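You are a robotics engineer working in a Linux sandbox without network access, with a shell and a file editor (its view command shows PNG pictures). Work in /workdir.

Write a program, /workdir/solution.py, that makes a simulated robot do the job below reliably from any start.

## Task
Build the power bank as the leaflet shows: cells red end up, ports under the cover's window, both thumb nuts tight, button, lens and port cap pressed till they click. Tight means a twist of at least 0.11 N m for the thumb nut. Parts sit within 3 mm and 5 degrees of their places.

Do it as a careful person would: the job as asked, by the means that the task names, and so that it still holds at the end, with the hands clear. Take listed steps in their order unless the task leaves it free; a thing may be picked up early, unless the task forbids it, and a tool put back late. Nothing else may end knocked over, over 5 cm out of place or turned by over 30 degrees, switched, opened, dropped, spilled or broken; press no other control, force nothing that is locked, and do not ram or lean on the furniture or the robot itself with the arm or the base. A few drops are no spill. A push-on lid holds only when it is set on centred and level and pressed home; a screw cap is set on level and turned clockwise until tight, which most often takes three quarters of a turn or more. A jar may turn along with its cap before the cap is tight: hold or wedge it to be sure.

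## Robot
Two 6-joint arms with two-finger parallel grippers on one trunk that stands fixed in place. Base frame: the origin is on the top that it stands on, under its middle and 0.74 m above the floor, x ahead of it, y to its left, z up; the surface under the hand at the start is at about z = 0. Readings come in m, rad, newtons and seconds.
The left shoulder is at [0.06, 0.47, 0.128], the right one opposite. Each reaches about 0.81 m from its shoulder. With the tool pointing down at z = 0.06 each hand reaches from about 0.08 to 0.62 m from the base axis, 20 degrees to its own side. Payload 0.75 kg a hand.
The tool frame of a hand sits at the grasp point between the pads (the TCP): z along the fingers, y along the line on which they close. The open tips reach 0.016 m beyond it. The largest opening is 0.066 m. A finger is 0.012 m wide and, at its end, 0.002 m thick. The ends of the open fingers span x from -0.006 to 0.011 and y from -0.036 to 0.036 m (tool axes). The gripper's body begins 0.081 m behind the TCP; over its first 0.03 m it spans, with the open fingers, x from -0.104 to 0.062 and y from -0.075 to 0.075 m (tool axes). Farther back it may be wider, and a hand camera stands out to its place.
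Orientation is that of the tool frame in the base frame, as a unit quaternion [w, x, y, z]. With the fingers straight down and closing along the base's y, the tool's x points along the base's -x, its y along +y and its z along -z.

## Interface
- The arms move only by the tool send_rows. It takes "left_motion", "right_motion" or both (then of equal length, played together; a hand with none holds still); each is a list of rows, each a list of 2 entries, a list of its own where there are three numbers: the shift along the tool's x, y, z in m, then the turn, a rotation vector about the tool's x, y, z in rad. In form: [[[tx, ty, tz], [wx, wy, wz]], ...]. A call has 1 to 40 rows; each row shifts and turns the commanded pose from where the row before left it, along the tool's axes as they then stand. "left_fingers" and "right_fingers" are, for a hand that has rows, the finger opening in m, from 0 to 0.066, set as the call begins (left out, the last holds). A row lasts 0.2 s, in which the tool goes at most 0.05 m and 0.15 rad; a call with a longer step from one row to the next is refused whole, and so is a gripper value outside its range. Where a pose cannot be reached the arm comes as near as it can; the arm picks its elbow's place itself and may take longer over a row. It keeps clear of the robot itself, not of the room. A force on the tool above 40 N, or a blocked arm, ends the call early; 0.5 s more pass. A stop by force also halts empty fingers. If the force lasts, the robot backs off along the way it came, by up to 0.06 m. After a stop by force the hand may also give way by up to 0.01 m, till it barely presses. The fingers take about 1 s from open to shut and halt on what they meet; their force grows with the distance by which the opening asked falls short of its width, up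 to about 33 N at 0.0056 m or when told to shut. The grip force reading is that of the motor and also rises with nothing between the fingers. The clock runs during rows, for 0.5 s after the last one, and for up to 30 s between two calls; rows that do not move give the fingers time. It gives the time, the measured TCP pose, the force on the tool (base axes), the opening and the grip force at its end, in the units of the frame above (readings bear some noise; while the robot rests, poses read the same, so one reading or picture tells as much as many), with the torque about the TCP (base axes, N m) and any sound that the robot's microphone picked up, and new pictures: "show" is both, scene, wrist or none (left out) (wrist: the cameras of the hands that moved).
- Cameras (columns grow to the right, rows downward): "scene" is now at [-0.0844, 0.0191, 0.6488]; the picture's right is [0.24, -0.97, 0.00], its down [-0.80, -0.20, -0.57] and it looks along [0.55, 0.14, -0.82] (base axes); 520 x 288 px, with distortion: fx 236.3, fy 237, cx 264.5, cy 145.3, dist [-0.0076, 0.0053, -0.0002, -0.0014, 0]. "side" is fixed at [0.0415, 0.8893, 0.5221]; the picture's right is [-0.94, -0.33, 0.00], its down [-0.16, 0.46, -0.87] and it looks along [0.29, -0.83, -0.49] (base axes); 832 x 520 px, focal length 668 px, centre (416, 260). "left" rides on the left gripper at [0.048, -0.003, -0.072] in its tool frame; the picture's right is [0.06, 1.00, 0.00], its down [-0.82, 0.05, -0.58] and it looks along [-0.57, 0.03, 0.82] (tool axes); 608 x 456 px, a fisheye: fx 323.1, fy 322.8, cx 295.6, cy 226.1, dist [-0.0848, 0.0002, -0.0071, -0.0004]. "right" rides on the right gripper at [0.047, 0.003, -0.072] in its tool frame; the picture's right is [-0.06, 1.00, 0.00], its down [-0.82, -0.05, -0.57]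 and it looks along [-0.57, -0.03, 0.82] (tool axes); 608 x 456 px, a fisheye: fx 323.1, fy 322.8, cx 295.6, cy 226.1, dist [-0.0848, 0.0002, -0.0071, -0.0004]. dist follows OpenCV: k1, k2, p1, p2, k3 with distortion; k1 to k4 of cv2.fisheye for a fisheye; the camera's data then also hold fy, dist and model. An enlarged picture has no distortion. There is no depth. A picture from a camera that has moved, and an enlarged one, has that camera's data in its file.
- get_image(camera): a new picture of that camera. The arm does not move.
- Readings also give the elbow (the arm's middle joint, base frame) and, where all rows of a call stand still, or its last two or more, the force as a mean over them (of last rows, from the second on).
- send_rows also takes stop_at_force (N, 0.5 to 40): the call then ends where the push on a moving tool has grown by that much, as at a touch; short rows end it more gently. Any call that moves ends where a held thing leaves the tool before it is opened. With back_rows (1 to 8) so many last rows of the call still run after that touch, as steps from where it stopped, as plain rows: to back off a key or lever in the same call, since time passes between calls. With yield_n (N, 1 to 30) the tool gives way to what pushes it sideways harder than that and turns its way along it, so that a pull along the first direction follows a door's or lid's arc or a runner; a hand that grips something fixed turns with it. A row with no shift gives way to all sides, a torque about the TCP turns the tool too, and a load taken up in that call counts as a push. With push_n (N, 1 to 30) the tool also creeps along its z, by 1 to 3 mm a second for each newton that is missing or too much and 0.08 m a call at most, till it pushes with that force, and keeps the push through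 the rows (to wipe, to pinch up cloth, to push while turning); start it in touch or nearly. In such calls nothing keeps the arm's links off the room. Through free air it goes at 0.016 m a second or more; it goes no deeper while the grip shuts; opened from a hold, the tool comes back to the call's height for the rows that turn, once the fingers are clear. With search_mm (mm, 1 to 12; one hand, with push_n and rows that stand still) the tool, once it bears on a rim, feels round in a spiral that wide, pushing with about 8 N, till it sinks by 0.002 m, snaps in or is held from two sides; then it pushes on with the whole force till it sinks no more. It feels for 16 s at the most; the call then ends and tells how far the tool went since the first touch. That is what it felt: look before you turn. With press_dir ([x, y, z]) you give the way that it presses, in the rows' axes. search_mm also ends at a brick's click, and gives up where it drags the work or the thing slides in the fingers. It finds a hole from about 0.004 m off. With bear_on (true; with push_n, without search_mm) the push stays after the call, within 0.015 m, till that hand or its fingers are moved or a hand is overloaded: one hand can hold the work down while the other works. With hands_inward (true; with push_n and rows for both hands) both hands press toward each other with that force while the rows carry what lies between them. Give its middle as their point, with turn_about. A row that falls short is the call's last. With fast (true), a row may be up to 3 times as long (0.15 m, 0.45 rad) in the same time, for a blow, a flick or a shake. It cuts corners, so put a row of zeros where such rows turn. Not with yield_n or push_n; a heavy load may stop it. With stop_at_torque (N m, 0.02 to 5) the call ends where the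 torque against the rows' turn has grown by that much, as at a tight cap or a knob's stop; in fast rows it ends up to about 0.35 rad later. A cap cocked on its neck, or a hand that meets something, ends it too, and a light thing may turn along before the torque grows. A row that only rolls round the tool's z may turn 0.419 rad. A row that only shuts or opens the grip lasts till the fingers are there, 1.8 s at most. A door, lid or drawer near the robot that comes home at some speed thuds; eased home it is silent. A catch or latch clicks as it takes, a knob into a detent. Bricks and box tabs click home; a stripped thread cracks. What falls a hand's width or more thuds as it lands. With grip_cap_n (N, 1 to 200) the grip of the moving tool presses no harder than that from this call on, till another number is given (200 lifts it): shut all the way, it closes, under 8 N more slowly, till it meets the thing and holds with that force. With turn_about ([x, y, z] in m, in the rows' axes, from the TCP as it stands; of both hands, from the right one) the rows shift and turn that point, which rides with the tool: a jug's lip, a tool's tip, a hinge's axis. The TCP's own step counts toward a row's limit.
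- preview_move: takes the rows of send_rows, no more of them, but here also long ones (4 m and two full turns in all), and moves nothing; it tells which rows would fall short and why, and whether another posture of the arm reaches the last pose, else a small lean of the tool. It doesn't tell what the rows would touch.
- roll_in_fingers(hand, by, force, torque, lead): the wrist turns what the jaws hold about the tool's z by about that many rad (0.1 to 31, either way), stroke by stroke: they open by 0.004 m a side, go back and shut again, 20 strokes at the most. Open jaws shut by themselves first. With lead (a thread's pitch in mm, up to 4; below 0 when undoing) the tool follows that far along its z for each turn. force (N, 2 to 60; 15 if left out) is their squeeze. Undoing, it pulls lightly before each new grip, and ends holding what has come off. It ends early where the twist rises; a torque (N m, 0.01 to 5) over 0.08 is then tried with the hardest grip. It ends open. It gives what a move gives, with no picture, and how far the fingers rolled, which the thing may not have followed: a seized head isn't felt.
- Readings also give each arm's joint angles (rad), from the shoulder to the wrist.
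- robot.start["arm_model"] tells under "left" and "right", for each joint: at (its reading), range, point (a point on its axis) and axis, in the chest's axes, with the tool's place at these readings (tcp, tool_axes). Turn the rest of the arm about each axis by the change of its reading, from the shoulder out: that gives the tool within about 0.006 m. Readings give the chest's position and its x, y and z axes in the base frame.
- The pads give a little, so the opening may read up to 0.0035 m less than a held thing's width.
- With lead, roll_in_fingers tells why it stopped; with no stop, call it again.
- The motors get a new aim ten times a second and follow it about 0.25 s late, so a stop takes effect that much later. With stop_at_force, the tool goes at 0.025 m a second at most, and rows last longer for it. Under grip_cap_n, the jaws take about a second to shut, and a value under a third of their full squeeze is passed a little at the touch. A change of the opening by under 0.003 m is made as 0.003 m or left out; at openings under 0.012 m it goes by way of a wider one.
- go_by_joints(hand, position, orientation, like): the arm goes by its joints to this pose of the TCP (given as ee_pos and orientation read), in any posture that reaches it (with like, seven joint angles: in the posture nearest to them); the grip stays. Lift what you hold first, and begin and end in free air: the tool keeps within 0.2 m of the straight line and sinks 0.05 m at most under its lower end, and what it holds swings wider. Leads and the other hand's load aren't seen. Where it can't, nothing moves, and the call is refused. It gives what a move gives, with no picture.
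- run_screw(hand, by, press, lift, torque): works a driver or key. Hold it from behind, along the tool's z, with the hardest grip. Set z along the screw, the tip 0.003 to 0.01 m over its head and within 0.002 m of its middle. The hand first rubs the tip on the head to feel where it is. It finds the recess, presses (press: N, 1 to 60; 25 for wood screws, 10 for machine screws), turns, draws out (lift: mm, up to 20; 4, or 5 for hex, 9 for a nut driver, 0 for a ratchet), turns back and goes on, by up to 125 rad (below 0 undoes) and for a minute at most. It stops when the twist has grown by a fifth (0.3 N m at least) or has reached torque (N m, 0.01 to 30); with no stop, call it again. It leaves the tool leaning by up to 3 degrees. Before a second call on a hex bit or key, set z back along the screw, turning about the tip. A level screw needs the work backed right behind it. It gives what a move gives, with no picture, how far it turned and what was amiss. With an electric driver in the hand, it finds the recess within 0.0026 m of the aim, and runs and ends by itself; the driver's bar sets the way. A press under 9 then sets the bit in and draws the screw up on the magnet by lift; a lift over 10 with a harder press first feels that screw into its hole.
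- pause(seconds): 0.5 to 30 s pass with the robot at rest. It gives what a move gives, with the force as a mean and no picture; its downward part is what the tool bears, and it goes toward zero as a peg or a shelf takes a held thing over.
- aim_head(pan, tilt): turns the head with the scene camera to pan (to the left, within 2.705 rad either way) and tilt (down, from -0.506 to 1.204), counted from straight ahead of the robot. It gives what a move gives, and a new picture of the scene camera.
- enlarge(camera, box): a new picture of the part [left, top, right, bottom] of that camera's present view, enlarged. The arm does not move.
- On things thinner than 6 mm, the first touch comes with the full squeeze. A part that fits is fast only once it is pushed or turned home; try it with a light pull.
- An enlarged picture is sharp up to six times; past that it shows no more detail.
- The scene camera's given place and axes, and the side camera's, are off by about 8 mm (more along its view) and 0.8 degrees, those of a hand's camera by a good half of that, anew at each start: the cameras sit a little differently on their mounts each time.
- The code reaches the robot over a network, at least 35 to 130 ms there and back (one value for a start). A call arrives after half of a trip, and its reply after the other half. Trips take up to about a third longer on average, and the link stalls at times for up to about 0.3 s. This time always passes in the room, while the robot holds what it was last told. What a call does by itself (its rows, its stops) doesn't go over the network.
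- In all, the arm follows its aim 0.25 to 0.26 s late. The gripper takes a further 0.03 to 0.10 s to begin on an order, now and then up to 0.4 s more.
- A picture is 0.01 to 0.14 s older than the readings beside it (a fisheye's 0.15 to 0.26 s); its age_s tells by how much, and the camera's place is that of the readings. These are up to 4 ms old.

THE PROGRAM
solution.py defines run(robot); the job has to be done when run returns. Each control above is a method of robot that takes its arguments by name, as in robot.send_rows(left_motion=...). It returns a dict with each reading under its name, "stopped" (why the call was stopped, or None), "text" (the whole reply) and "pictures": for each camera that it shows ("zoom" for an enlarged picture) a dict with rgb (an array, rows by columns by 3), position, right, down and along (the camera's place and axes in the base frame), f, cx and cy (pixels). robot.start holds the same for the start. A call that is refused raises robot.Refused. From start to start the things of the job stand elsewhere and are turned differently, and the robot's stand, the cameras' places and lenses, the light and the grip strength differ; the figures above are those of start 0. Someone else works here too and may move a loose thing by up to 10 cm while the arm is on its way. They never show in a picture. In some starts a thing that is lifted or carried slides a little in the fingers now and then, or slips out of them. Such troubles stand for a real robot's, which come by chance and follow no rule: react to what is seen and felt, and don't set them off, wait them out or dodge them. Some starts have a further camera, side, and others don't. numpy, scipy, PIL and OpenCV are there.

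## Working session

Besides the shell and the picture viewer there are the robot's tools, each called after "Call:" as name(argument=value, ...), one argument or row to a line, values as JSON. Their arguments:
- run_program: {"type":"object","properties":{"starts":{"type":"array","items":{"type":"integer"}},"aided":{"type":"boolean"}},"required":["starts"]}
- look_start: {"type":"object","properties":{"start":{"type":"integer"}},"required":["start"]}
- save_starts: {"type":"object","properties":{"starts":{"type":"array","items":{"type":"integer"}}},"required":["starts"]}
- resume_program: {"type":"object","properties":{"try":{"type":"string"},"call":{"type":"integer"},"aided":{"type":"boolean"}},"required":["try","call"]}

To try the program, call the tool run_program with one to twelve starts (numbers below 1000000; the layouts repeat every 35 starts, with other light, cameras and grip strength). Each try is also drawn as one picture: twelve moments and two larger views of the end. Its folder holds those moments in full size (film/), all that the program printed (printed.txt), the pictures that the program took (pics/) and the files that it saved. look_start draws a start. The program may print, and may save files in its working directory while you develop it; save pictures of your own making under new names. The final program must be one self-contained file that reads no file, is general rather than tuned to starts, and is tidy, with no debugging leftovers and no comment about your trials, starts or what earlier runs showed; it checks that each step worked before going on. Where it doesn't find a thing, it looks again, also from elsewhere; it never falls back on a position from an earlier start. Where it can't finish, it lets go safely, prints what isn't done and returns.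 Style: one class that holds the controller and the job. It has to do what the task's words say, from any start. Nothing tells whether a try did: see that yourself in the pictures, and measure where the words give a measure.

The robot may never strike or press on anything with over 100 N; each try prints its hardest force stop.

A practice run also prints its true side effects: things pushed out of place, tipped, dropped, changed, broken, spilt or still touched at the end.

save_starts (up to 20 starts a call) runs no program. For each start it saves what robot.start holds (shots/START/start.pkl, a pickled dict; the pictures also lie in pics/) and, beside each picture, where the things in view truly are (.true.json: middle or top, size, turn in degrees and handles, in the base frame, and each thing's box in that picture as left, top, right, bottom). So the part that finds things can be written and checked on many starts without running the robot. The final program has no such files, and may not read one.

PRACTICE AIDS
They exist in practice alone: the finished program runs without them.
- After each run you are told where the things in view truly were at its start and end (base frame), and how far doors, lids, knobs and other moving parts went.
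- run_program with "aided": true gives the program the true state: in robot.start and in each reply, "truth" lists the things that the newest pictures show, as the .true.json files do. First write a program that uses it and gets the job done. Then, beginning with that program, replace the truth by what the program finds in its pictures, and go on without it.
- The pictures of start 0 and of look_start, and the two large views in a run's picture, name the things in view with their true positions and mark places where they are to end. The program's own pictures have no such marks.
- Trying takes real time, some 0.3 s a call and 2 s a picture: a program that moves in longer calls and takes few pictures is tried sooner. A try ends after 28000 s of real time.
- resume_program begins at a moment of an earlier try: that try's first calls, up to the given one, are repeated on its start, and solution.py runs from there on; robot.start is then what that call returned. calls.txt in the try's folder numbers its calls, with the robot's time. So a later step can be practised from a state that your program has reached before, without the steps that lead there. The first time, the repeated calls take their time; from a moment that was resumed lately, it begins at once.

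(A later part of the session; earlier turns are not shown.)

```bash
cd /workdir && ls && wc -l src/* dev/*.py && cat src/a_geom.py
```

```text
dev
pics
runs
shots
solution.py
src
start0
tmp
   425 src/a_geom.py
   180 src/b_kit.py
   296 src/c_ctl.py
   207 src/d_hand.py
    48 dev/ba.py
    44 dev/ba2.py
    53 dev/ba3.py
     2 dev/build.py
     7 dev/fv.py
    34 dev/geo.py
    80 dev/harness.py
    41 dev/k2.py
    37 dev/kin0.py
    26 dev/kin1.py
    43 dev/lib0.py
  1108 dev/main.py
    15 dev/mont.py
    42 dev/off.py
    10 dev/t1.py
    26 dev/t10.py
     9 dev/t11.py
    28 dev/t12.py
    14 dev/t13.py
    23 dev/t14.py
    17 dev/t15.py
    14 dev/t16.py
    11 dev/t17.py
    12 dev/t18.py
    19 dev/t2.py
     8 dev/t3.py
    16 dev/t4.py
    12 dev/t5.py
    11 dev/t6.py
    10 dev/t7.py
     6 dev/t8.py
     5 dev/t9.py
   100 dev/vis0.py
  3039 total
"""Builds the power bank of the leaflet with two soft arms and their hand cameras.

All places are in the frame of the kit's mat (z up, the long sides along y). The
head camera finds the mat roughly; each hand camera then calibrates its own arm
against the mat. Every part is found by its colour and measured by fitting its
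edges, once where it lies and once more in the hand.
"""
from types import SimpleNamespace

import cv2
import numpy as np
from scipy.spatial.transform import Rotation

MM = 0.001
DEG = np.pi / 180

# ---------------------------------------------------------------- frames


def frame(place=(0, 0, 0), turn=(0, 0, 0)):
    """A rigid transform from a place and a rotation vector."""
    pose = np.eye(4)
    pose[:3, :3] = cv2.Rodrigues(np.array(turn, float))[0]
    pose[:3, 3] = place
    return pose


def shifted(pose, x=0.0, y=0.0, z=0.0):
    return frame((x, y, z)) @ pose


def inverse(pose):
    out = np.eye(4)
    out[:3, :3] = pose[:3, :3].T
    out[:3, 3] = -out[:3, :3] @ pose[:3, 3]
    return out


def turn_of(pose):
    return Rotation.from_matrix(pose[:3, :3]).as_rotvec()


def yaw_of(pose):
    return np.arctan2(pose[1, 0] - pose[0, 1], pose[0, 0] + pose[1, 1])


def tilt_of(pose):
    return np.arccos(np.clip(pose[2, 2], -1, 1))


def gap(start, end):
    """The shift and the turn from one pose to another, in the axes they are given in."""
    return np.r_[end[:3, 3] - start[:3, 3], turn_of(end[:3, :3] @ start[:3, :3].T)]


def step(start, end):
    """The same in the axes of the first pose."""
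    return gap(np.eye(4), inverse(start) @ end)


def between(start, end, part):
    shift, turn = np.split(gap(start, end) * part, 2)
    pose = frame(turn=turn) @ start
    pose[:3, 3] = start[:3, 3] + shift
    return pose


def carried(pose, points):
    return np.asarray(points) @ pose[:3, :3].T + pose[:3, 3]


def slopes(function, values):
    """The pose that a function gives and its derivative by each of the values."""
    pose = function(values)
    columns = [gap(pose, function(values + 1e-6 * unit)) for unit in np.eye(len(values))]
    return pose, np.array(columns).T / 1e-6


def tool_pose(place, yaw, lean=0.0, tip=0.0):
    """Fingers down. At yaw 0 the camera is on the -x side; a lean lowers it."""
    return frame(place, (0, 0, yaw)) @ frame(turn=(0, np.pi - lean, 0)) @ frame(turn=(tip, 0, 0))


# ---------------------------------------------------------------- the arms

SHOULDER = np.array([0.06, 0.47, 0.1268])
UPPER_ARM = (0.05955, 0.0, 0.3)
FOREARM, HAND = 0.3, 0.1985
JOINT_LOW = np.array([-2.9, -1.7, 0.25, -2.0, 0.25, -2.95])
JOINT_HIGH = np.array([2.9, 1.15, 3.0, 2.0, 2.15, 2.95])
OPEN = 0.066
PAD = np.array([0.0025, 0.0, 0.011])      # where the fingers touch what they hold, in the tool frame
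HAND_CORNERS = np.array([(x, y, z) for xs, ys, z in (((0.03, 0.064), 0.02, -0.068), ((-0.104, 0.062), 0.075, -0.081))
                         for x in xs for y in (ys, -ys)])


def forward(side, q):
    pose = frame(SHOULDER * (1, side, 1), (0, 0, -side * q[0])) @ frame(turn=(0, q[1], 0))
    pose = pose @ frame(UPPER_ARM, (0, q[2], 0)) @ frame((0, 0, FOREARM), (0, 0, -side * q[3]))
    return pose @ frame(turn=(0, q[4], 0)) @ frame((0, 0, HAND), (0, 0, -side * q[5]))


def joints_for(side, pose):
    wrist = pose[:3, 3] - HAND * pose[:3, 2] - SHOULDER * (1, side, 1)
    upper, kink = np.linalg.norm(UPPER_ARM), np.arctan2(UPPER_ARM[0], UPPER_ARM[2])
    bend = np.arccos(np.clip((wrist @ wrist - upper ** 2 - FOREARM ** 2) / (2 * upper * FOREARM), -1, 1))
    heading = np.arctan2(wrist[1], wrist[0])
    shoulder = (np.arctan2(np.hypot(wrist[0], wrist[1]), wrist[2]) - kink
                - np.arctan2(FOREARM * np.sin(bend), upper + FOREARM * np.cos(bend)))
    forearm = frame(turn=(0, 0, heading)) @ frame(turn=(0, shoulder + bend + kink, 0))
    rest = forearm[:3, :3].T @ pose[:3, :3]
    return np.array([-side * heading, shoulder, bend + kink, -side * np.arctan2(rest[1, 2], rest[0, 2]),
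                     np.arccos(np.clip(rest[2, 2], -1, 1)), -side * np.arctan2(rest[2, 1], -rest[2, 0])])


def friction_lag(side, q, way):
    """How far each joint stays behind its aim after moving the given way (-1, 0 or 1)."""
    radius = np.linalg.norm((forward(side, q)[:3, 3] - SHOULDER * (1, side, 1))[:2])
    width = np.array([0.003, 0.003 + 0.038 * radius, 0.008, 0.0025, 0.004, 0.0035])
    return way * width - (0, 0.052 * radius, 0.007, 0, 0, 0)


def finger_points(opening):
    """The corners of the two fingers, in the tool frame."""
    corners = np.array([(x, y, z) for z, xs, ys in ((16.5, (-4.5, 9.5), (0, 2.8)),
                                                    (-28, (-24, 25), (2.5, 22)),
                                                    (-50, (-29, 30), (3.5, 27)))
                        for x in xs for y in ys]) * MM + (0, opening / 2, 0)
    return corners, corners * (1, -1, 1)


def hand_distance(points, narrowest, widest):
    """How far points in the tool frame are from the hand, as its fingers go between two openings."""
    x, y, back = points[:, 0], np.abs(points[:, 1]), 0.0165 - points[:, 2]
    fingers = np.max([-back, 0.92 * (np.abs(x - PAD[0]) - 0.007 - np.minimum(0.42 * back, 0.023)),
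                      narrowest / 2 - y, 0.92 * (y - widest / 2 - 0.0028 - 0.43 * back)], axis=0)
    camera = np.max([0.0845 - back, np.abs(x - 0.047) - 0.017, y - 0.02], axis=0)
    body = np.max([0.0975 - back, np.abs(x + 0.021) - 0.083, y - 0.075], axis=0)
    return np.min([fingers, camera, body], axis=0)


# ---------------------------------------------------------------- cameras


def make_view(picture, pose, hidden=()):
    """A picture with its lens and pose. Hidden holds corner sets, in the camera's frame, of what blocks it."""
    model = picture.get("model")
    view = SimpleNamespace(
        pose=pose, any_step=0.0, model=model, dist=picture.get("dist"), rgb=np.asarray(picture["rgb"], np.uint8),
        focal=np.array([picture["f"], picture.get("fy", picture["f"])]),
        centre=np.array([picture["cx"], picture["cy"]], float))
    view.smooth = cv2.GaussianBlur(view.rgb.astype(np.float32), (0, 0), 0.7)
    view.clear = np.zeros(view.rgb.shape[:2], np.uint8)
    view.clear[3:-3, 3:-3] = 1
    if model == "fisheye":
        rows, columns = np.indices(view.clear.shape)
        view.clear[np.hypot(columns - view.centre[0], rows - view.centre[1]) > 0.92 * view.focal[0]] = 0
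    for corners in hidden:
        hide(view, corners)
    return view


def hide(view, corners):
    """Masks out what lies behind the hull of these points of the camera's frame."""
    order = cv2.convexHull((corners[:, :2] / corners[:, 2:]).astype(np.float32), returnPoints=False)[:, 0]
    border = np.linspace(corners[order], corners[np.roll(order, -1)], 8, endpoint=False, axis=1).reshape(-1, 3)
    cv2.fillPoly(view.clear, [np.clip(pixels(view, border, np.eye(4)), -9999, 9999).astype(np.int32)], 0)


def given_pose(picture):
    pose = frame(picture["position"])
    axes = np.array([picture["right"], picture["down"], picture["along"]]).T
    pose[:3, :3] = Rotation.from_matrix(axes).as_matrix()
    return pose


def pixels(view, points, pose=None):
    """Where points appear in a view."""
    local = carried(inverse(view.pose if pose is None else pose), points)
    if view.model == "fisheye":
        off_axis = np.maximum(np.hypot(local[..., 0], local[..., 1]), 1e-9)
        angle = np.minimum(np.arctan2(off_axis, local[..., 2]), 1.3)
        flat = local[..., :2] * (angle * np.polyval([*view.dist[::-1], 1], angle ** 2) / off_axis)[..., None]
    else:
        flat = local[..., :2] / np.maximum(local[..., 2:], 1e-3)
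        if view.model == "radial":
            flat = flat * np.polyval([*view.dist[1::-1], 1], np.minimum((flat ** 2).sum(-1, keepdims=True), 4))
    return flat * view.focal + view.centre


def sample(image, spots, blend=cv2.INTER_LINEAR):
    grid = spots.reshape(len(spots), -1, 2).astype(np.float32)
    return cv2.remap(image, grid, None, blend).reshape(spots.shape[:-1] + image.shape[2:])


def in_sight(view, spots):
    return sample(view.clear, spots, cv2.INTER_NEAREST) > 0


# ---------------------------------------------------------------- edges
# An edge sample is a row of twelve: its place, its direction, the way to the inside,
# and the colour by which the inside exceeds the outside.

BRIGHT = np.array([0.33, 0.33, 0.33])
REDDER = np.array([1.0, 0.0, 0.0])
WARM = np.array([0.7, 0.0, -0.7])
RED = np.array([0.7, -0.7, 0.0])
GREEN = np.array([0.0, 0.7, -0.7])
BLACK = np.array([0.0, -0.5, -0.8])
UP = np.array([0.0, 0.0, 1.0])


def edge_rows(places, directions, inward, colour):
    return np.hstack([np.broadcast_to(column, np.shape(places)) for column in (places, directions, inward, colour)])


def circle(radius, count=24, centre=(0, 0)):
    """A plan outline: points and their outward normals."""
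    angles = (np.arange(count) + 0.5) * 2 * np.pi / count
    outward = np.c_[np.cos(angles), np.sin(angles), np.zeros(count)]
    return radius * outward + (*centre, 0), outward


def rectangle(half_x, half_y, spacing=3 * MM, centre=(0, 0), corner=1 * MM):
    points, normals = [], []
    for outward, reach, half in (((1, 0), half_x, half_y), ((0, 1), half_y, half_x),
                                 ((-1, 0), half_x, half_y), ((0, -1), half_y, half_x)):
        for along in np.linspace(corner - half, half - corner, max(2, int(2 * half / spacing))):
            points.append((outward[0] * reach - outward[1] * along, outward[1] * reach + outward[0] * along, 0))
            normals.append((*outward, 0))
    return np.array(points) + (*centre, 0), np.array(normals, float)


def rim(outline, height, colour):
    points, outward = outline
    return edge_rows(points + height * UP, np.cross(UP, outward), -outward, colour)


def silhouette(outline, bottom, top, colour, eye, fillet=0.0):
    """The upper and lower border of an upright prism with rounded edges, as the eye sees it."""
    points, outward = outline
    out, borders = ((eye - points) * outward).sum(1), []
    for height, way in ((top, 1), (bottom, -1)):
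        over = way * (eye[2] - height)
        slant = np.arctan2(np.abs(out), abs(over))[:, None]
        edges = rim(outline, height, colour)
        edges[:, :3] += fillet * ((np.cos(slant) - 1) * outward + way * (np.sin(slant) - 1) * UP)
        borders.append(edges[(out > 0) != (over > 0)])
    return np.vstack(borders)


def flanks(radius, bottom, top, colour, eye, count=12, centre=(0, 0)):
    """The two sides of an upright cylinder, as the eye sees them."""
    toward = eye[:2] - centre
    distance = np.linalg.norm(toward)
    if distance < 1.5 * radius:
        return np.zeros((0, 12))
    angles = np.arctan2(toward[1], toward[0]) + np.arccos(radius / distance) * np.repeat((1, -1), count)
    outward = np.c_[np.cos(angles), np.sin(angles), 0 * angles]
    heights = np.tile(np.linspace(bottom, top, count), 2)[:, None]
    return edge_rows(radius * outward + (*centre, 0) + heights * UP, UP, -outward, colour)


def cylinder(radius, bottom, top, colour, eye, fillet=0.0, centre=(0, 0)):
    count = int(np.clip((top - bottom) / (1.5 * MM), 3, 20))
    return np.vstack([silhouette(circle(radius, 32, centre), bottom, top, colour, eye, fillet),
                      flanks(radius, bottom + MM, top - MM, colour, eye, count, centre)])


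def block(half_x, half_y, bottom, top, colour, eye, rounding=0.2 * MM):
    """The outline of an upright block with rounded corners, as the eye sees it."""
    edges = [silhouette(rectangle(half_x, half_y, corner=rounding + MM), bottom, top, colour, eye)]
    for corner in ((1, 1), (1, -1), (-1, 1), (-1, -1)):
        sides = flanks(rounding, bottom + MM, top - MM, colour, eye, int((top - bottom) / (3 * MM)),
                       (np.array([half_x, half_y]) - rounding) * corner)
        edges.append(sides[np.all(sides[:, 6:8] * corner < 0, axis=1)])
    return np.vstack(edges)


def clear_of(edges, eye, radius, bottom, top):
    """The samples that the eye sees neither before nor behind an upright cylinder."""
    sight = (eye - edges[:, :3]) / np.linalg.norm(eye - edges[:, :3], axis=1, keepdims=True)
    line = edges[:, None, :3] + np.linspace(-0.02, 0.02, 41)[:, None] * sight[:, None]
    return edges[~np.any((np.hypot(line[..., 0], line[..., 1]) < radius) & (line[..., 2] > bottom) & (line[..., 2] < top), axis=1)]


def placed(pose, edges):
    turn = pose[:3, :3].T
    return np.hstack([carried(pose, edges[:, :3]), edges[:, 3:6] @ turn, edges[:, 6:9] @ turn, edges[:, 9:]])


def edges_in(view, model, pose):
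    """The model's samples that the view shows, with their pixels and their inward normals there."""
    camera = inverse(pose) @ view.pose
    edges = model(camera[:3, 3])
    spots = pixels(view, edges[:, :3], camera)
    seen = in_sight(view, spots) & ((edges[:, :3] - camera[:3, 3]) @ camera[:3, 2] > 0.02)
    edges, spots = edges[seen], spots[seen]
    along = pixels(view, edges[:, :3] + 1e-4 * edges[:, 3:6], camera) - spots
    inward = pixels(view, edges[:, :3] + 1e-4 * edges[:, 6:9], camera) - spots
    normals = along[:, ::-1] * (1, -1) / (np.linalg.norm(along, axis=1, keepdims=True) + 1e-12)
    return edges, spots, normals * np.sign((normals * inward).sum(1, keepdims=True))


def nearest_steps(view, edges, spots, normals, reach):
    """For each sample, how far along its normal the picture has its colour step, and whether it has one."""
    offsets = np.arange(-np.ceil(reach) - 1.5, np.ceil(reach) + 1.6, 0.5)
    lines = spots[:, None] + offsets[:, None] * normals[:, None]
    profile = sample(view.smooth, lines)
    change, offsets = profile[:, 4:] - profile[:, :-4], offsets[2:-2]
    rise = np.maximum((change * edges[:, None, 9:]).sum(2), view.any_step * np.linalg.norm(change, axis=2))
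    weighted = np.sqrt(np.maximum(rise, 0)) * np.exp(-0.3 * (offsets / reach) ** 2)
    peak = (rise[:, 1:-1] >= rise[:, :-2]) & (rise[:, 1:-1] >= rise[:, 2:])
    best = np.argmax(weighted[:, 1:-1] * peak, axis=1) + 1
    each = np.arange(len(edges))
    before, top, after = rise[each, best - 1], rise[each, best], rise[each, best + 1]
    found = peak[each, best - 1] & (top > 5)
    return offsets[best] + 0.25 * (before - after) / np.minimum(before - 2 * top + after, -1e-6), found


def edge_misses(views, model, pose, pixel_reach, reach):
    """For the samples that have an edge within reach: how each moves with the pose, its miss and
    the reach, in pixels. Also gives the number of samples in sight."""
    found_rows, total = [np.zeros((0, 8))], 0
    for view in views:
        edges, spots, normals = edges_in(view, model, pose)
        if len(edges):
            camera = inverse(pose) @ view.pose
            width = pixel_reach + reach * view.focal[0] / np.median(np.linalg.norm(edges[:, :3] - camera[:3, 3], axis=1))
            miss, found = nearest_steps(view, edges, spots, normals, width)
            moved = pixels(view, edges[:, None, :3] + 1e-5 * np.eye(3), camera) - spots[:, None]
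            slope = (moved * normals[:, None]).sum(2) / 1e-5
            found_rows.append(np.c_[slope, np.cross(edges[:, :3], slope), miss, np.full(len(miss), width)][found])
            total += len(edges)
    rows = np.vstack(found_rows)
    return rows[:, :6], rows[:, 6], rows[:, 7], total


def fit(views, model, pose, spread, reach):
    """Fits a model's pose to the views, from a pose that is off by about spread (six, in its own axes).

    Reach is how far off the edges may be at first. Gives the pose, the information that the pictures
    hold about it, the share of the model's samples that have an edge, and their lead over the others.
    """
    first, prior = pose, np.diag(np.asarray(spread, float) ** -2)
    for narrowing in (1, 0.7, 0.45, 0.3, 0.15, 0.05, 0):
        rows, misses, widths, _ = edge_misses(views, model, pose, 1.5, 0.15 * MM + narrowing * reach)
        change, so_far = np.zeros(6), step(first, pose)
        for _ in range(4):
            weights = 1 / (1 + (4 * (misses - rows @ change) / widths) ** 2) / (0.3 * widths) ** 2
            information = rows.T @ (rows * weights[:, None])
            change = np.linalg.solve(information + prior, rows.T @ (weights * misses) - prior @ so_far)
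        pose = pose @ frame(change[:3], change[3:])
    _, misses, widths, total = edge_misses(views, model, pose, 1.0, 0.5 * MM)
    hits = (np.abs(misses) < 0.6 * widths).sum()
    return SimpleNamespace(pose=pose, information=information, share=hits / max(total, 12), lead=2 * hits - total, count=total)


def scan(view, model, poses, reach, count=4):
    """Slides each pose over the table by up to reach and gives the poses whose edges match best."""
    distance = np.linalg.norm(poses[0][:3, 3] - view.pose[:3, 3])
    pitch = max(1.5 * distance / view.focal[0], reach / 18)
    blur = pitch * view.focal[0] / distance
    image = cv2.GaussianBlur(view.smooth, (0, 0), 0.7 * blur)
    axis = np.arange(-np.ceil(reach / pitch), np.ceil(reach / pitch) + 1) * pitch
    shifts = np.array([(x, y, 0) for x in axis for y in axis])
    ranked = []
    for pose in poses:
        edges, _, normals = edges_in(view, model, pose)
        thin = slice(None, None, 1 + len(edges) // 250)
        edges, normals = placed(pose, edges[thin]), normals[thin]
        if len(edges) < 6:
            continue
        spots = pixels(view, edges[:, None, :3] + shifts)
        across = 1.2 * blur * normals[:, None]
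        rise = ((sample(image, spots + across) - sample(image, spots - across)) * edges[:, None, 9:]).sum(2)
        score = (np.tanh(rise / 25) * in_sight(view, spots)).mean(0).reshape(len(axis), -1).astype(np.float32)
        for index in np.flatnonzero(score == cv2.dilate(score, np.ones((5, 5)))):
            ranked.append((score.flat[index], shifted(pose, *shifts[index])))
    return [pose for _, pose in sorted(ranked, key=lambda entry: -entry[0])[:count]]


def grid(low, high, grain, height=0.0):
    xs, ys = np.meshgrid(np.arange(low[0], high[0], grain), np.arange(low[1], high[1], grain), indexing="ij")
    return np.dstack([xs, ys, np.full_like(xs, height)])


def mosaic(views, places):
    """The colours of places, mostly from the nearest and steepest views, and which of the places are in sight."""
    total, weights = 0.0, 0.0
    for view in views:
        spots, ray = pixels(view, places), view.pose[:3, 3] - places
        weight = in_sight(view, spots) * (ray @ view.pose[:3, 2] < 0) * (ray[..., 2] / (ray ** 2).sum(2)) ** 3
        total, weights = total + weight[..., None] * sample(view.smooth, spots), weights + weight
    return total / (weights[..., None] + 1e-9), weights > 0


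def matches(views, model, rests, floor, count):
    """Tries a model, in each of its resting poses, all over the floor (a grid of places) and gives
    the best matches of its outline, as seen from above, with the mosaic at the outline's height."""
    grain, margin, size = floor[1, 0, 0] - floor[0, 0, 0], 50, floor.shape[:2]
    gradients, rises = {}, {}
    best, chosen = np.zeros(size, np.float32), np.zeros(size, int)
    for index, rest in enumerate(rests):
        edges = placed(rest, model(carried(inverse(rest), UP)))
        edges = edges[::1 + len(edges) // 130]
        level = round(np.median(edges[:, 2]) / (4 * MM))
        if level not in gradients:
            colours, shown = mosaic(views, floor + 4 * MM * level * UP)
            inside = cv2.erode(shown.astype(np.uint8), np.ones((3, 3)))[..., None]
            gradients[level] = [slope * inside for slope in np.gradient(colours, axis=(0, 1))]
        score = np.zeros(size, np.float32)
        headings = np.round(np.arctan2(edges[:, 7], edges[:, 6]) / (np.pi / 8)) % 16 * np.pi / 8
        for (i, j), heading, colour in zip(np.round(edges[:, :2] / grain).astype(int) + margin, headings, edges[:, 9:]):
            key = level, heading, tuple(colour)
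            if key not in rises:
                rise = (np.cos(heading) * gradients[level][0] + np.sin(heading) * gradients[level][1]) @ colour
                rises[key] = np.pad(np.tanh(rise / 12).astype(np.float32), margin)
            score += rises[key][i:i + size[0], j:j + size[1]]
        score /= len(edges)
        chosen[score > best] = index
        best = np.maximum(best, score)
    peaks = np.argwhere((best == cv2.dilate(best, np.ones((9, 9)))) & (best > 0.1))
    peaks = peaks[np.argsort(-best[tuple(peaks.T)])[:count]]
    return [(best[i, j], shifted(rests[chosen[i, j]], *floor[i, j])) for i, j in peaks]
```

```bash
cd /workdir && cat src/b_kit.py
```

```text
# ---------------------------------------------------------------- the kit
# A part's frame lies in the middle of its underside, with z up and y along its length.

MAT_LOW, MAT_HIGH, MAT_TOP = np.array([0.208, -0.140]), np.array([0.478, 0.480]), 0.008
BASE = np.array([0.308, 0.170, 0.016])            # the middle of the base plate's top
RODS = ((0, 0.052), (0, -0.052))                  # from the middle of any part of the stack
ROD_TOP = 0.123
HOLES = [(x * 0.0106, y * 0.0106) for x in (1, -1) for y in (-3, -1, 1, 3)]
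WINDOW, BUTTON_POST, LENS_POST = (0, 0.018), (0, -0.012), (0, -0.030)
RESTS = {"plate": (0.251, 0.010, 0.020), "board": (0.331, 0.010, 0.020), "cover": (0.418, 0.010, 0.020)}
SOCKETS = [(x, y) for x in (0.248, 0.300) for y in (0.29, 0.34, 0.39, 0.44)]
PINS = [(x, -0.092) for x in (0.243, 0.288, 0.333, 0.378)]


def bore(radius, height, eye, end):
    """The mouth of a bore in a part's top (end 1) or underside (end -1), if the eye sees it well."""
    steep = end * (eye[2] - height) > 0.35 * np.hypot(*eye[:2])
    return rim(circle(radius, 16), height, -BRIGHT)[:16 * steep]


def cage_edges(eye):
    return np.vstack([block(23 * MM, 44 * MM, 0, 40 * MM, REDDER, eye)]
                     + [rim(circle(9.4 * MM, 14, hole), 40 * MM, -BRIGHT) for hole in HOLES])


def cell_edges(eye):
    edges = [cylinder(9 * MM, 0, 64.2 * MM, GREEN, eye, 1 * MM)]
    if eye[2] > 70 * MM:
        edges += [rim(circle(7 * MM), 64.2 * MM, RED), silhouette(circle(3.6 * MM, 16), 64.2 * MM, 65 * MM, -RED, eye)]
    return np.vstack(edges)


def plate_edges(eye):
    return np.vstack([silhouette(rectangle(22 * MM, 57 * MM), 0, 4 * MM, WARM, eye)]
                     + [rim(rectangle(4.1 * MM, 38.15 * MM, centre=(x, 0)), 4 * MM, -WARM) for x in (-0.0106, 0.0106)]
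                     + [rim(circle(2.45 * MM, 10, rod), 4 * MM, -REDDER) for rod in RODS])


def spacer_edges(eye):
    ends = [bore(2.3 * MM, (5.8 + 4.9 * end) * MM, eye, end) for end in (1, -1)]
    return np.vstack([cylinder(6 * MM, 0, 11.6 * MM, REDDER, eye, 0.3 * MM), *ends])


def board_edges(eye):
    chips = (((14.1, -7.2), (5.4, 5.4), 5.6), ((0.2, -12.3), (3.9, 3.9), 7.2), ((-13.7, -23.3), (4.05, 5.05), 2.6))
    return np.vstack([silhouette(rectangle(*np.multiply(half, MM), 1.3 * MM, np.multiply(centre, MM)),
                                 1.6 * MM, top * MM, BLACK, eye) for centre, half, top in chips]
                     + [rim(rectangle(7.1 * MM, 2.7 * MM, 1.3 * MM, (0, y)), 11.5 * MM, REDDER) for y in (0.0261, 0.0101)]
                     + [rim(circle(2.45 * MM, 12, rod), 1.6 * MM, -BRIGHT) for rod in RODS])


def case_edges(eye):
    return np.vstack([block(29 * MM, 61 * MM, 0, 92 * MM, WARM, eye, 3 * MM),
                      rim(rectangle(27 * MM, 59 * MM, corner=3 * MM), 92 * MM, -REDDER)])


def cover_edges(eye):
    return np.vstack([silhouette(rectangle(29 * MM, 61 * MM, corner=2 * MM), 0, 3.5 * MM, BLACK, eye),
                      cylinder(3 * MM, 3.5 * MM, 9 * MM, BRIGHT, eye, 0.5 * MM, BUTTON_POST),
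                      cylinder(4.5 * MM, 3.5 * MM, 9 * MM, BRIGHT, eye, 0.5 * MM, LENS_POST)])


def nut_edges(eye):
    return np.vstack([clear_of(cylinder(8.7 * MM, 3 * MM, 13 * MM, WARM, eye, 0.3 * MM), eye, 5.5 * MM, 0, 3 * MM),
                      clear_of(cylinder(5.5 * MM, 0, 3 * MM, WARM, eye, 0.2 * MM), eye, 9 * MM, 3 * MM, 13 * MM),
                      bore(2.3 * MM, 13 * MM, eye, 1), bore(2.3 * MM, 0, eye, -1)])


def cap_edges(eye):
    return np.vstack([silhouette(rectangle(11.5 * MM, 18 * MM, 1.5 * MM), 4 * MM, 5.5 * MM, REDDER, eye),
                      rim(rectangle(5.8 * MM, 11.8 * MM, 2 * MM, corner=2 * MM), 14.7 * MM, REDDER)])


def button_edges(eye):
    return np.vstack([cylinder(6.5 * MM, 0, 12 * MM, RED, eye, 1 * MM), bore(3.2 * MM, 0, eye, -1)])


def lens_edges(eye):
    return np.vstack([cylinder(8 * MM, 0, 12 * MM, WARM, eye, 1 * MM), bore(4.7 * MM, 0, eye, -1)])


def rod_edges(eye, rods=RODS):
    """The threaded ends of the rods, with their round tips, in the base's frame."""
    edges, angles = [], np.linspace(0.05, 0.95, 12)[:, None] * np.pi
    for rod in rods:
        middle = np.array([*rod, ROD_TOP - BASE[2] - 2 * MM])
        sight = (middle - eye) / np.linalg.norm(middle - eye)
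        across = np.cross(sight, UP) / np.hypot(*sight[:2])
        outward = np.cos(angles) * across + np.sin(angles) * np.cross(across, sight)
        edges += [edge_rows(middle + 2 * MM * outward, np.cross(sight, outward), -outward, BRIGHT),
                  flanks(2 * MM, middle[2] - 9 * MM, middle[2], BRIGHT, eye, 6, rod)]
    return np.vstack(edges)


def mat_edges(eye):
    """What lies fixed on the mat before the work begins: its border, the base's contacts and rods, the plate."""
    middle, half = (MAT_LOW + MAT_HIGH) / 2, (MAT_HIGH - MAT_LOW) / 2
    border = silhouette(rectangle(*half, 8 * MM, middle, 15 * MM), 0, MAT_TOP, -GREEN, eye, 2 * MM)
    border[border[:, 6] > 0.5, 9:] = (-0.4, -0.5, 0.9)
    dots = np.vstack([rim(circle(5.1 * MM, 12, hole), 0, BRIGHT) for hole in HOLES])
    base = [dots[np.abs(dots[:, 7]) < 0.8]] + [flanks(2 * MM, 0.03, 0.1, WARM, eye - BASE, 16, rod) for rod in RODS]
    return np.vstack([border, placed(frame(BASE), np.vstack(base)),
                      placed(frame(RESTS["plate"]), plate_edges(eye - RESTS["plate"]))])


def skin(outline, bottom, top, spacing=4 * MM):
    """Points on the sides of an upright prism."""
    return np.vstack([outline[0] + height * UP for height in np.linspace(bottom, top, int((top - bottom) / spacing) + 2)])


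def kind(name, edges, size, grip, width=None, squeeze=33, turns=None):
    """A kind of part. Size is a diameter and a height, or three lengths; grip is the height at which the
    fingers take it, and width what they span there; turns is how many times round it looks the same."""
    size, round_part = np.array(size) * MM, len(size) == 2
    outline = circle(size[0] / 2, 20) if round_part else rectangle(*size[:2] / 2, corner=0)
    flips = [frame((0, 0, size[-1]), (0, np.pi, 0))] * (name == "spacer")
    turns = turns or (24 if round_part else 2)
    return SimpleNamespace(
        name=name, edges=edges, round=round_part, height=size[-1], half=size[[0, -2]] / 2, grip=grip * MM,
        width=width * MM if width else size[0], squeeze=squeeze, skin=skin(outline, 0, size[-1]),
        alike=[flip @ frame(turn=(0, 0, 2 * np.pi * turn / turns)) for flip in [np.eye(4)] + flips for turn in range(turns)])


CAGE = kind("cage", cage_edges, (46, 88, 40), 32)
CELL = kind("cell", cell_edges, (18, 65), 59)
PLATE = kind("plate", plate_edges, (44, 114, 4), 2)
SPACER = kind("spacer", spacer_edges, (12, 11.6), 7.5)
BOARD = kind("board", board_edges, (44, 114, 1.6), 0.8, turns=1)
CASE = kind("case", case_edges, (58, 122, 92), 82, squeeze=15)
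COVER = kind("cover", cover_edges, (58, 122, 4), 2.5, turns=1)
NUT = kind("thumb nut", nut_edges, (18, 13), 9)
CAP = kind("port cap", cap_edges, (23, 36, 14.7), 11.5, width=12)
BUTTON = kind("button", button_edges, (13, 12), 7.5)
LENS = kind("lens", lens_edges, (16, 12), 7.5)

# What stands on the mat for good: the rods, the base in its nest, the sockets, rests and pins, and the mat's edge.
FIXTURES = np.vstack(
    [skin(circle(2 * MM, 6, BASE[:2] + rod), BASE[2], ROD_TOP) for rod in RODS]
    + [skin(rectangle(0.04, 0.072, centre=BASE[:2]), MAT_TOP, 0.02)]
    + [skin(circle(0.012, 20, socket), MAT_TOP, 0.024) for socket in SOCKETS]
    + [skin(rectangle(0.013, 0.003, centre=(x, y + end)), MAT_TOP, z) for x, y, z in RESTS.values() for end in (-0.034, 0.034)]
    + [skin(circle(2 * MM, 6, pin), MAT_TOP, 0.017) for pin in PINS]
    + [rectangle(*(MAT_HIGH - MAT_LOW) / 2 - inset, 2 * MM, (MAT_HIGH + MAT_LOW) / 2)[0] + (MAT_TOP - drop) * UP
       for inset, drop in ((0, 2 * MM), (2 * MM, 0))])


def floor_under(points):
    return MAT_TOP * np.all((points[..., :2] > MAT_LOW) & (points[..., :2] < MAT_HIGH), axis=-1)


def stage(kind, place, height, entry, guide=None, drop=0):
    """A step of the leaflet. Heights are in mm over the base plate: that of the part's underside at the end, and
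    where it first meets its guide. Guide gives the edges, in the base's frame, that show past the held part.
    A part with a drop is let go that much above its seat, where the fingers have no room."""
    return SimpleNamespace(kind=kind, seat=frame((*place, height * MM)), entry=(entry - height) * MM, guide=guide, drop=drop * MM)


def hole_guide(hole):
    return lambda eye: rim(circle(9.4 * MM, 40, hole), 40 * MM, -BRIGHT)


def rod_guide(rod):
    return lambda eye: rod_edges(eye, [rod])


def cover_guide(eye):
    cover = frame((0, 0, 92 * MM))
    return placed(cover, cover_edges(eye - cover[:3, 3]))


STAGES = ([stage(CAGE, (0, 0), 0, 5)]
          + [stage(CELL, hole, 0, 40, hole_guide(hole), drop=12) for hole in HOLES]
          + [stage(PLATE, (0, 0), 65, 107)]
          + [stage(SPACER, rod, 69, 107, rod_guide(rod)) for rod in RODS]
          + [stage(BOARD, (0, 0), 80.6, 107), stage(CASE, (0, 0), 0, 82.5), stage(COVER, (0, 0), 92, 107, drop=3)]
          + [stage(NUT, rod, 96, 107, rod_guide(rod)) for rod in RODS]
          + [stage(CAP, WINDOW, 92, 96, cover_guide), stage(BUTTON, BUTTON_POST, 96, 101, cover_guide),
             stage(LENS, LENS_POST, 96, 101, cover_guide)])
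```

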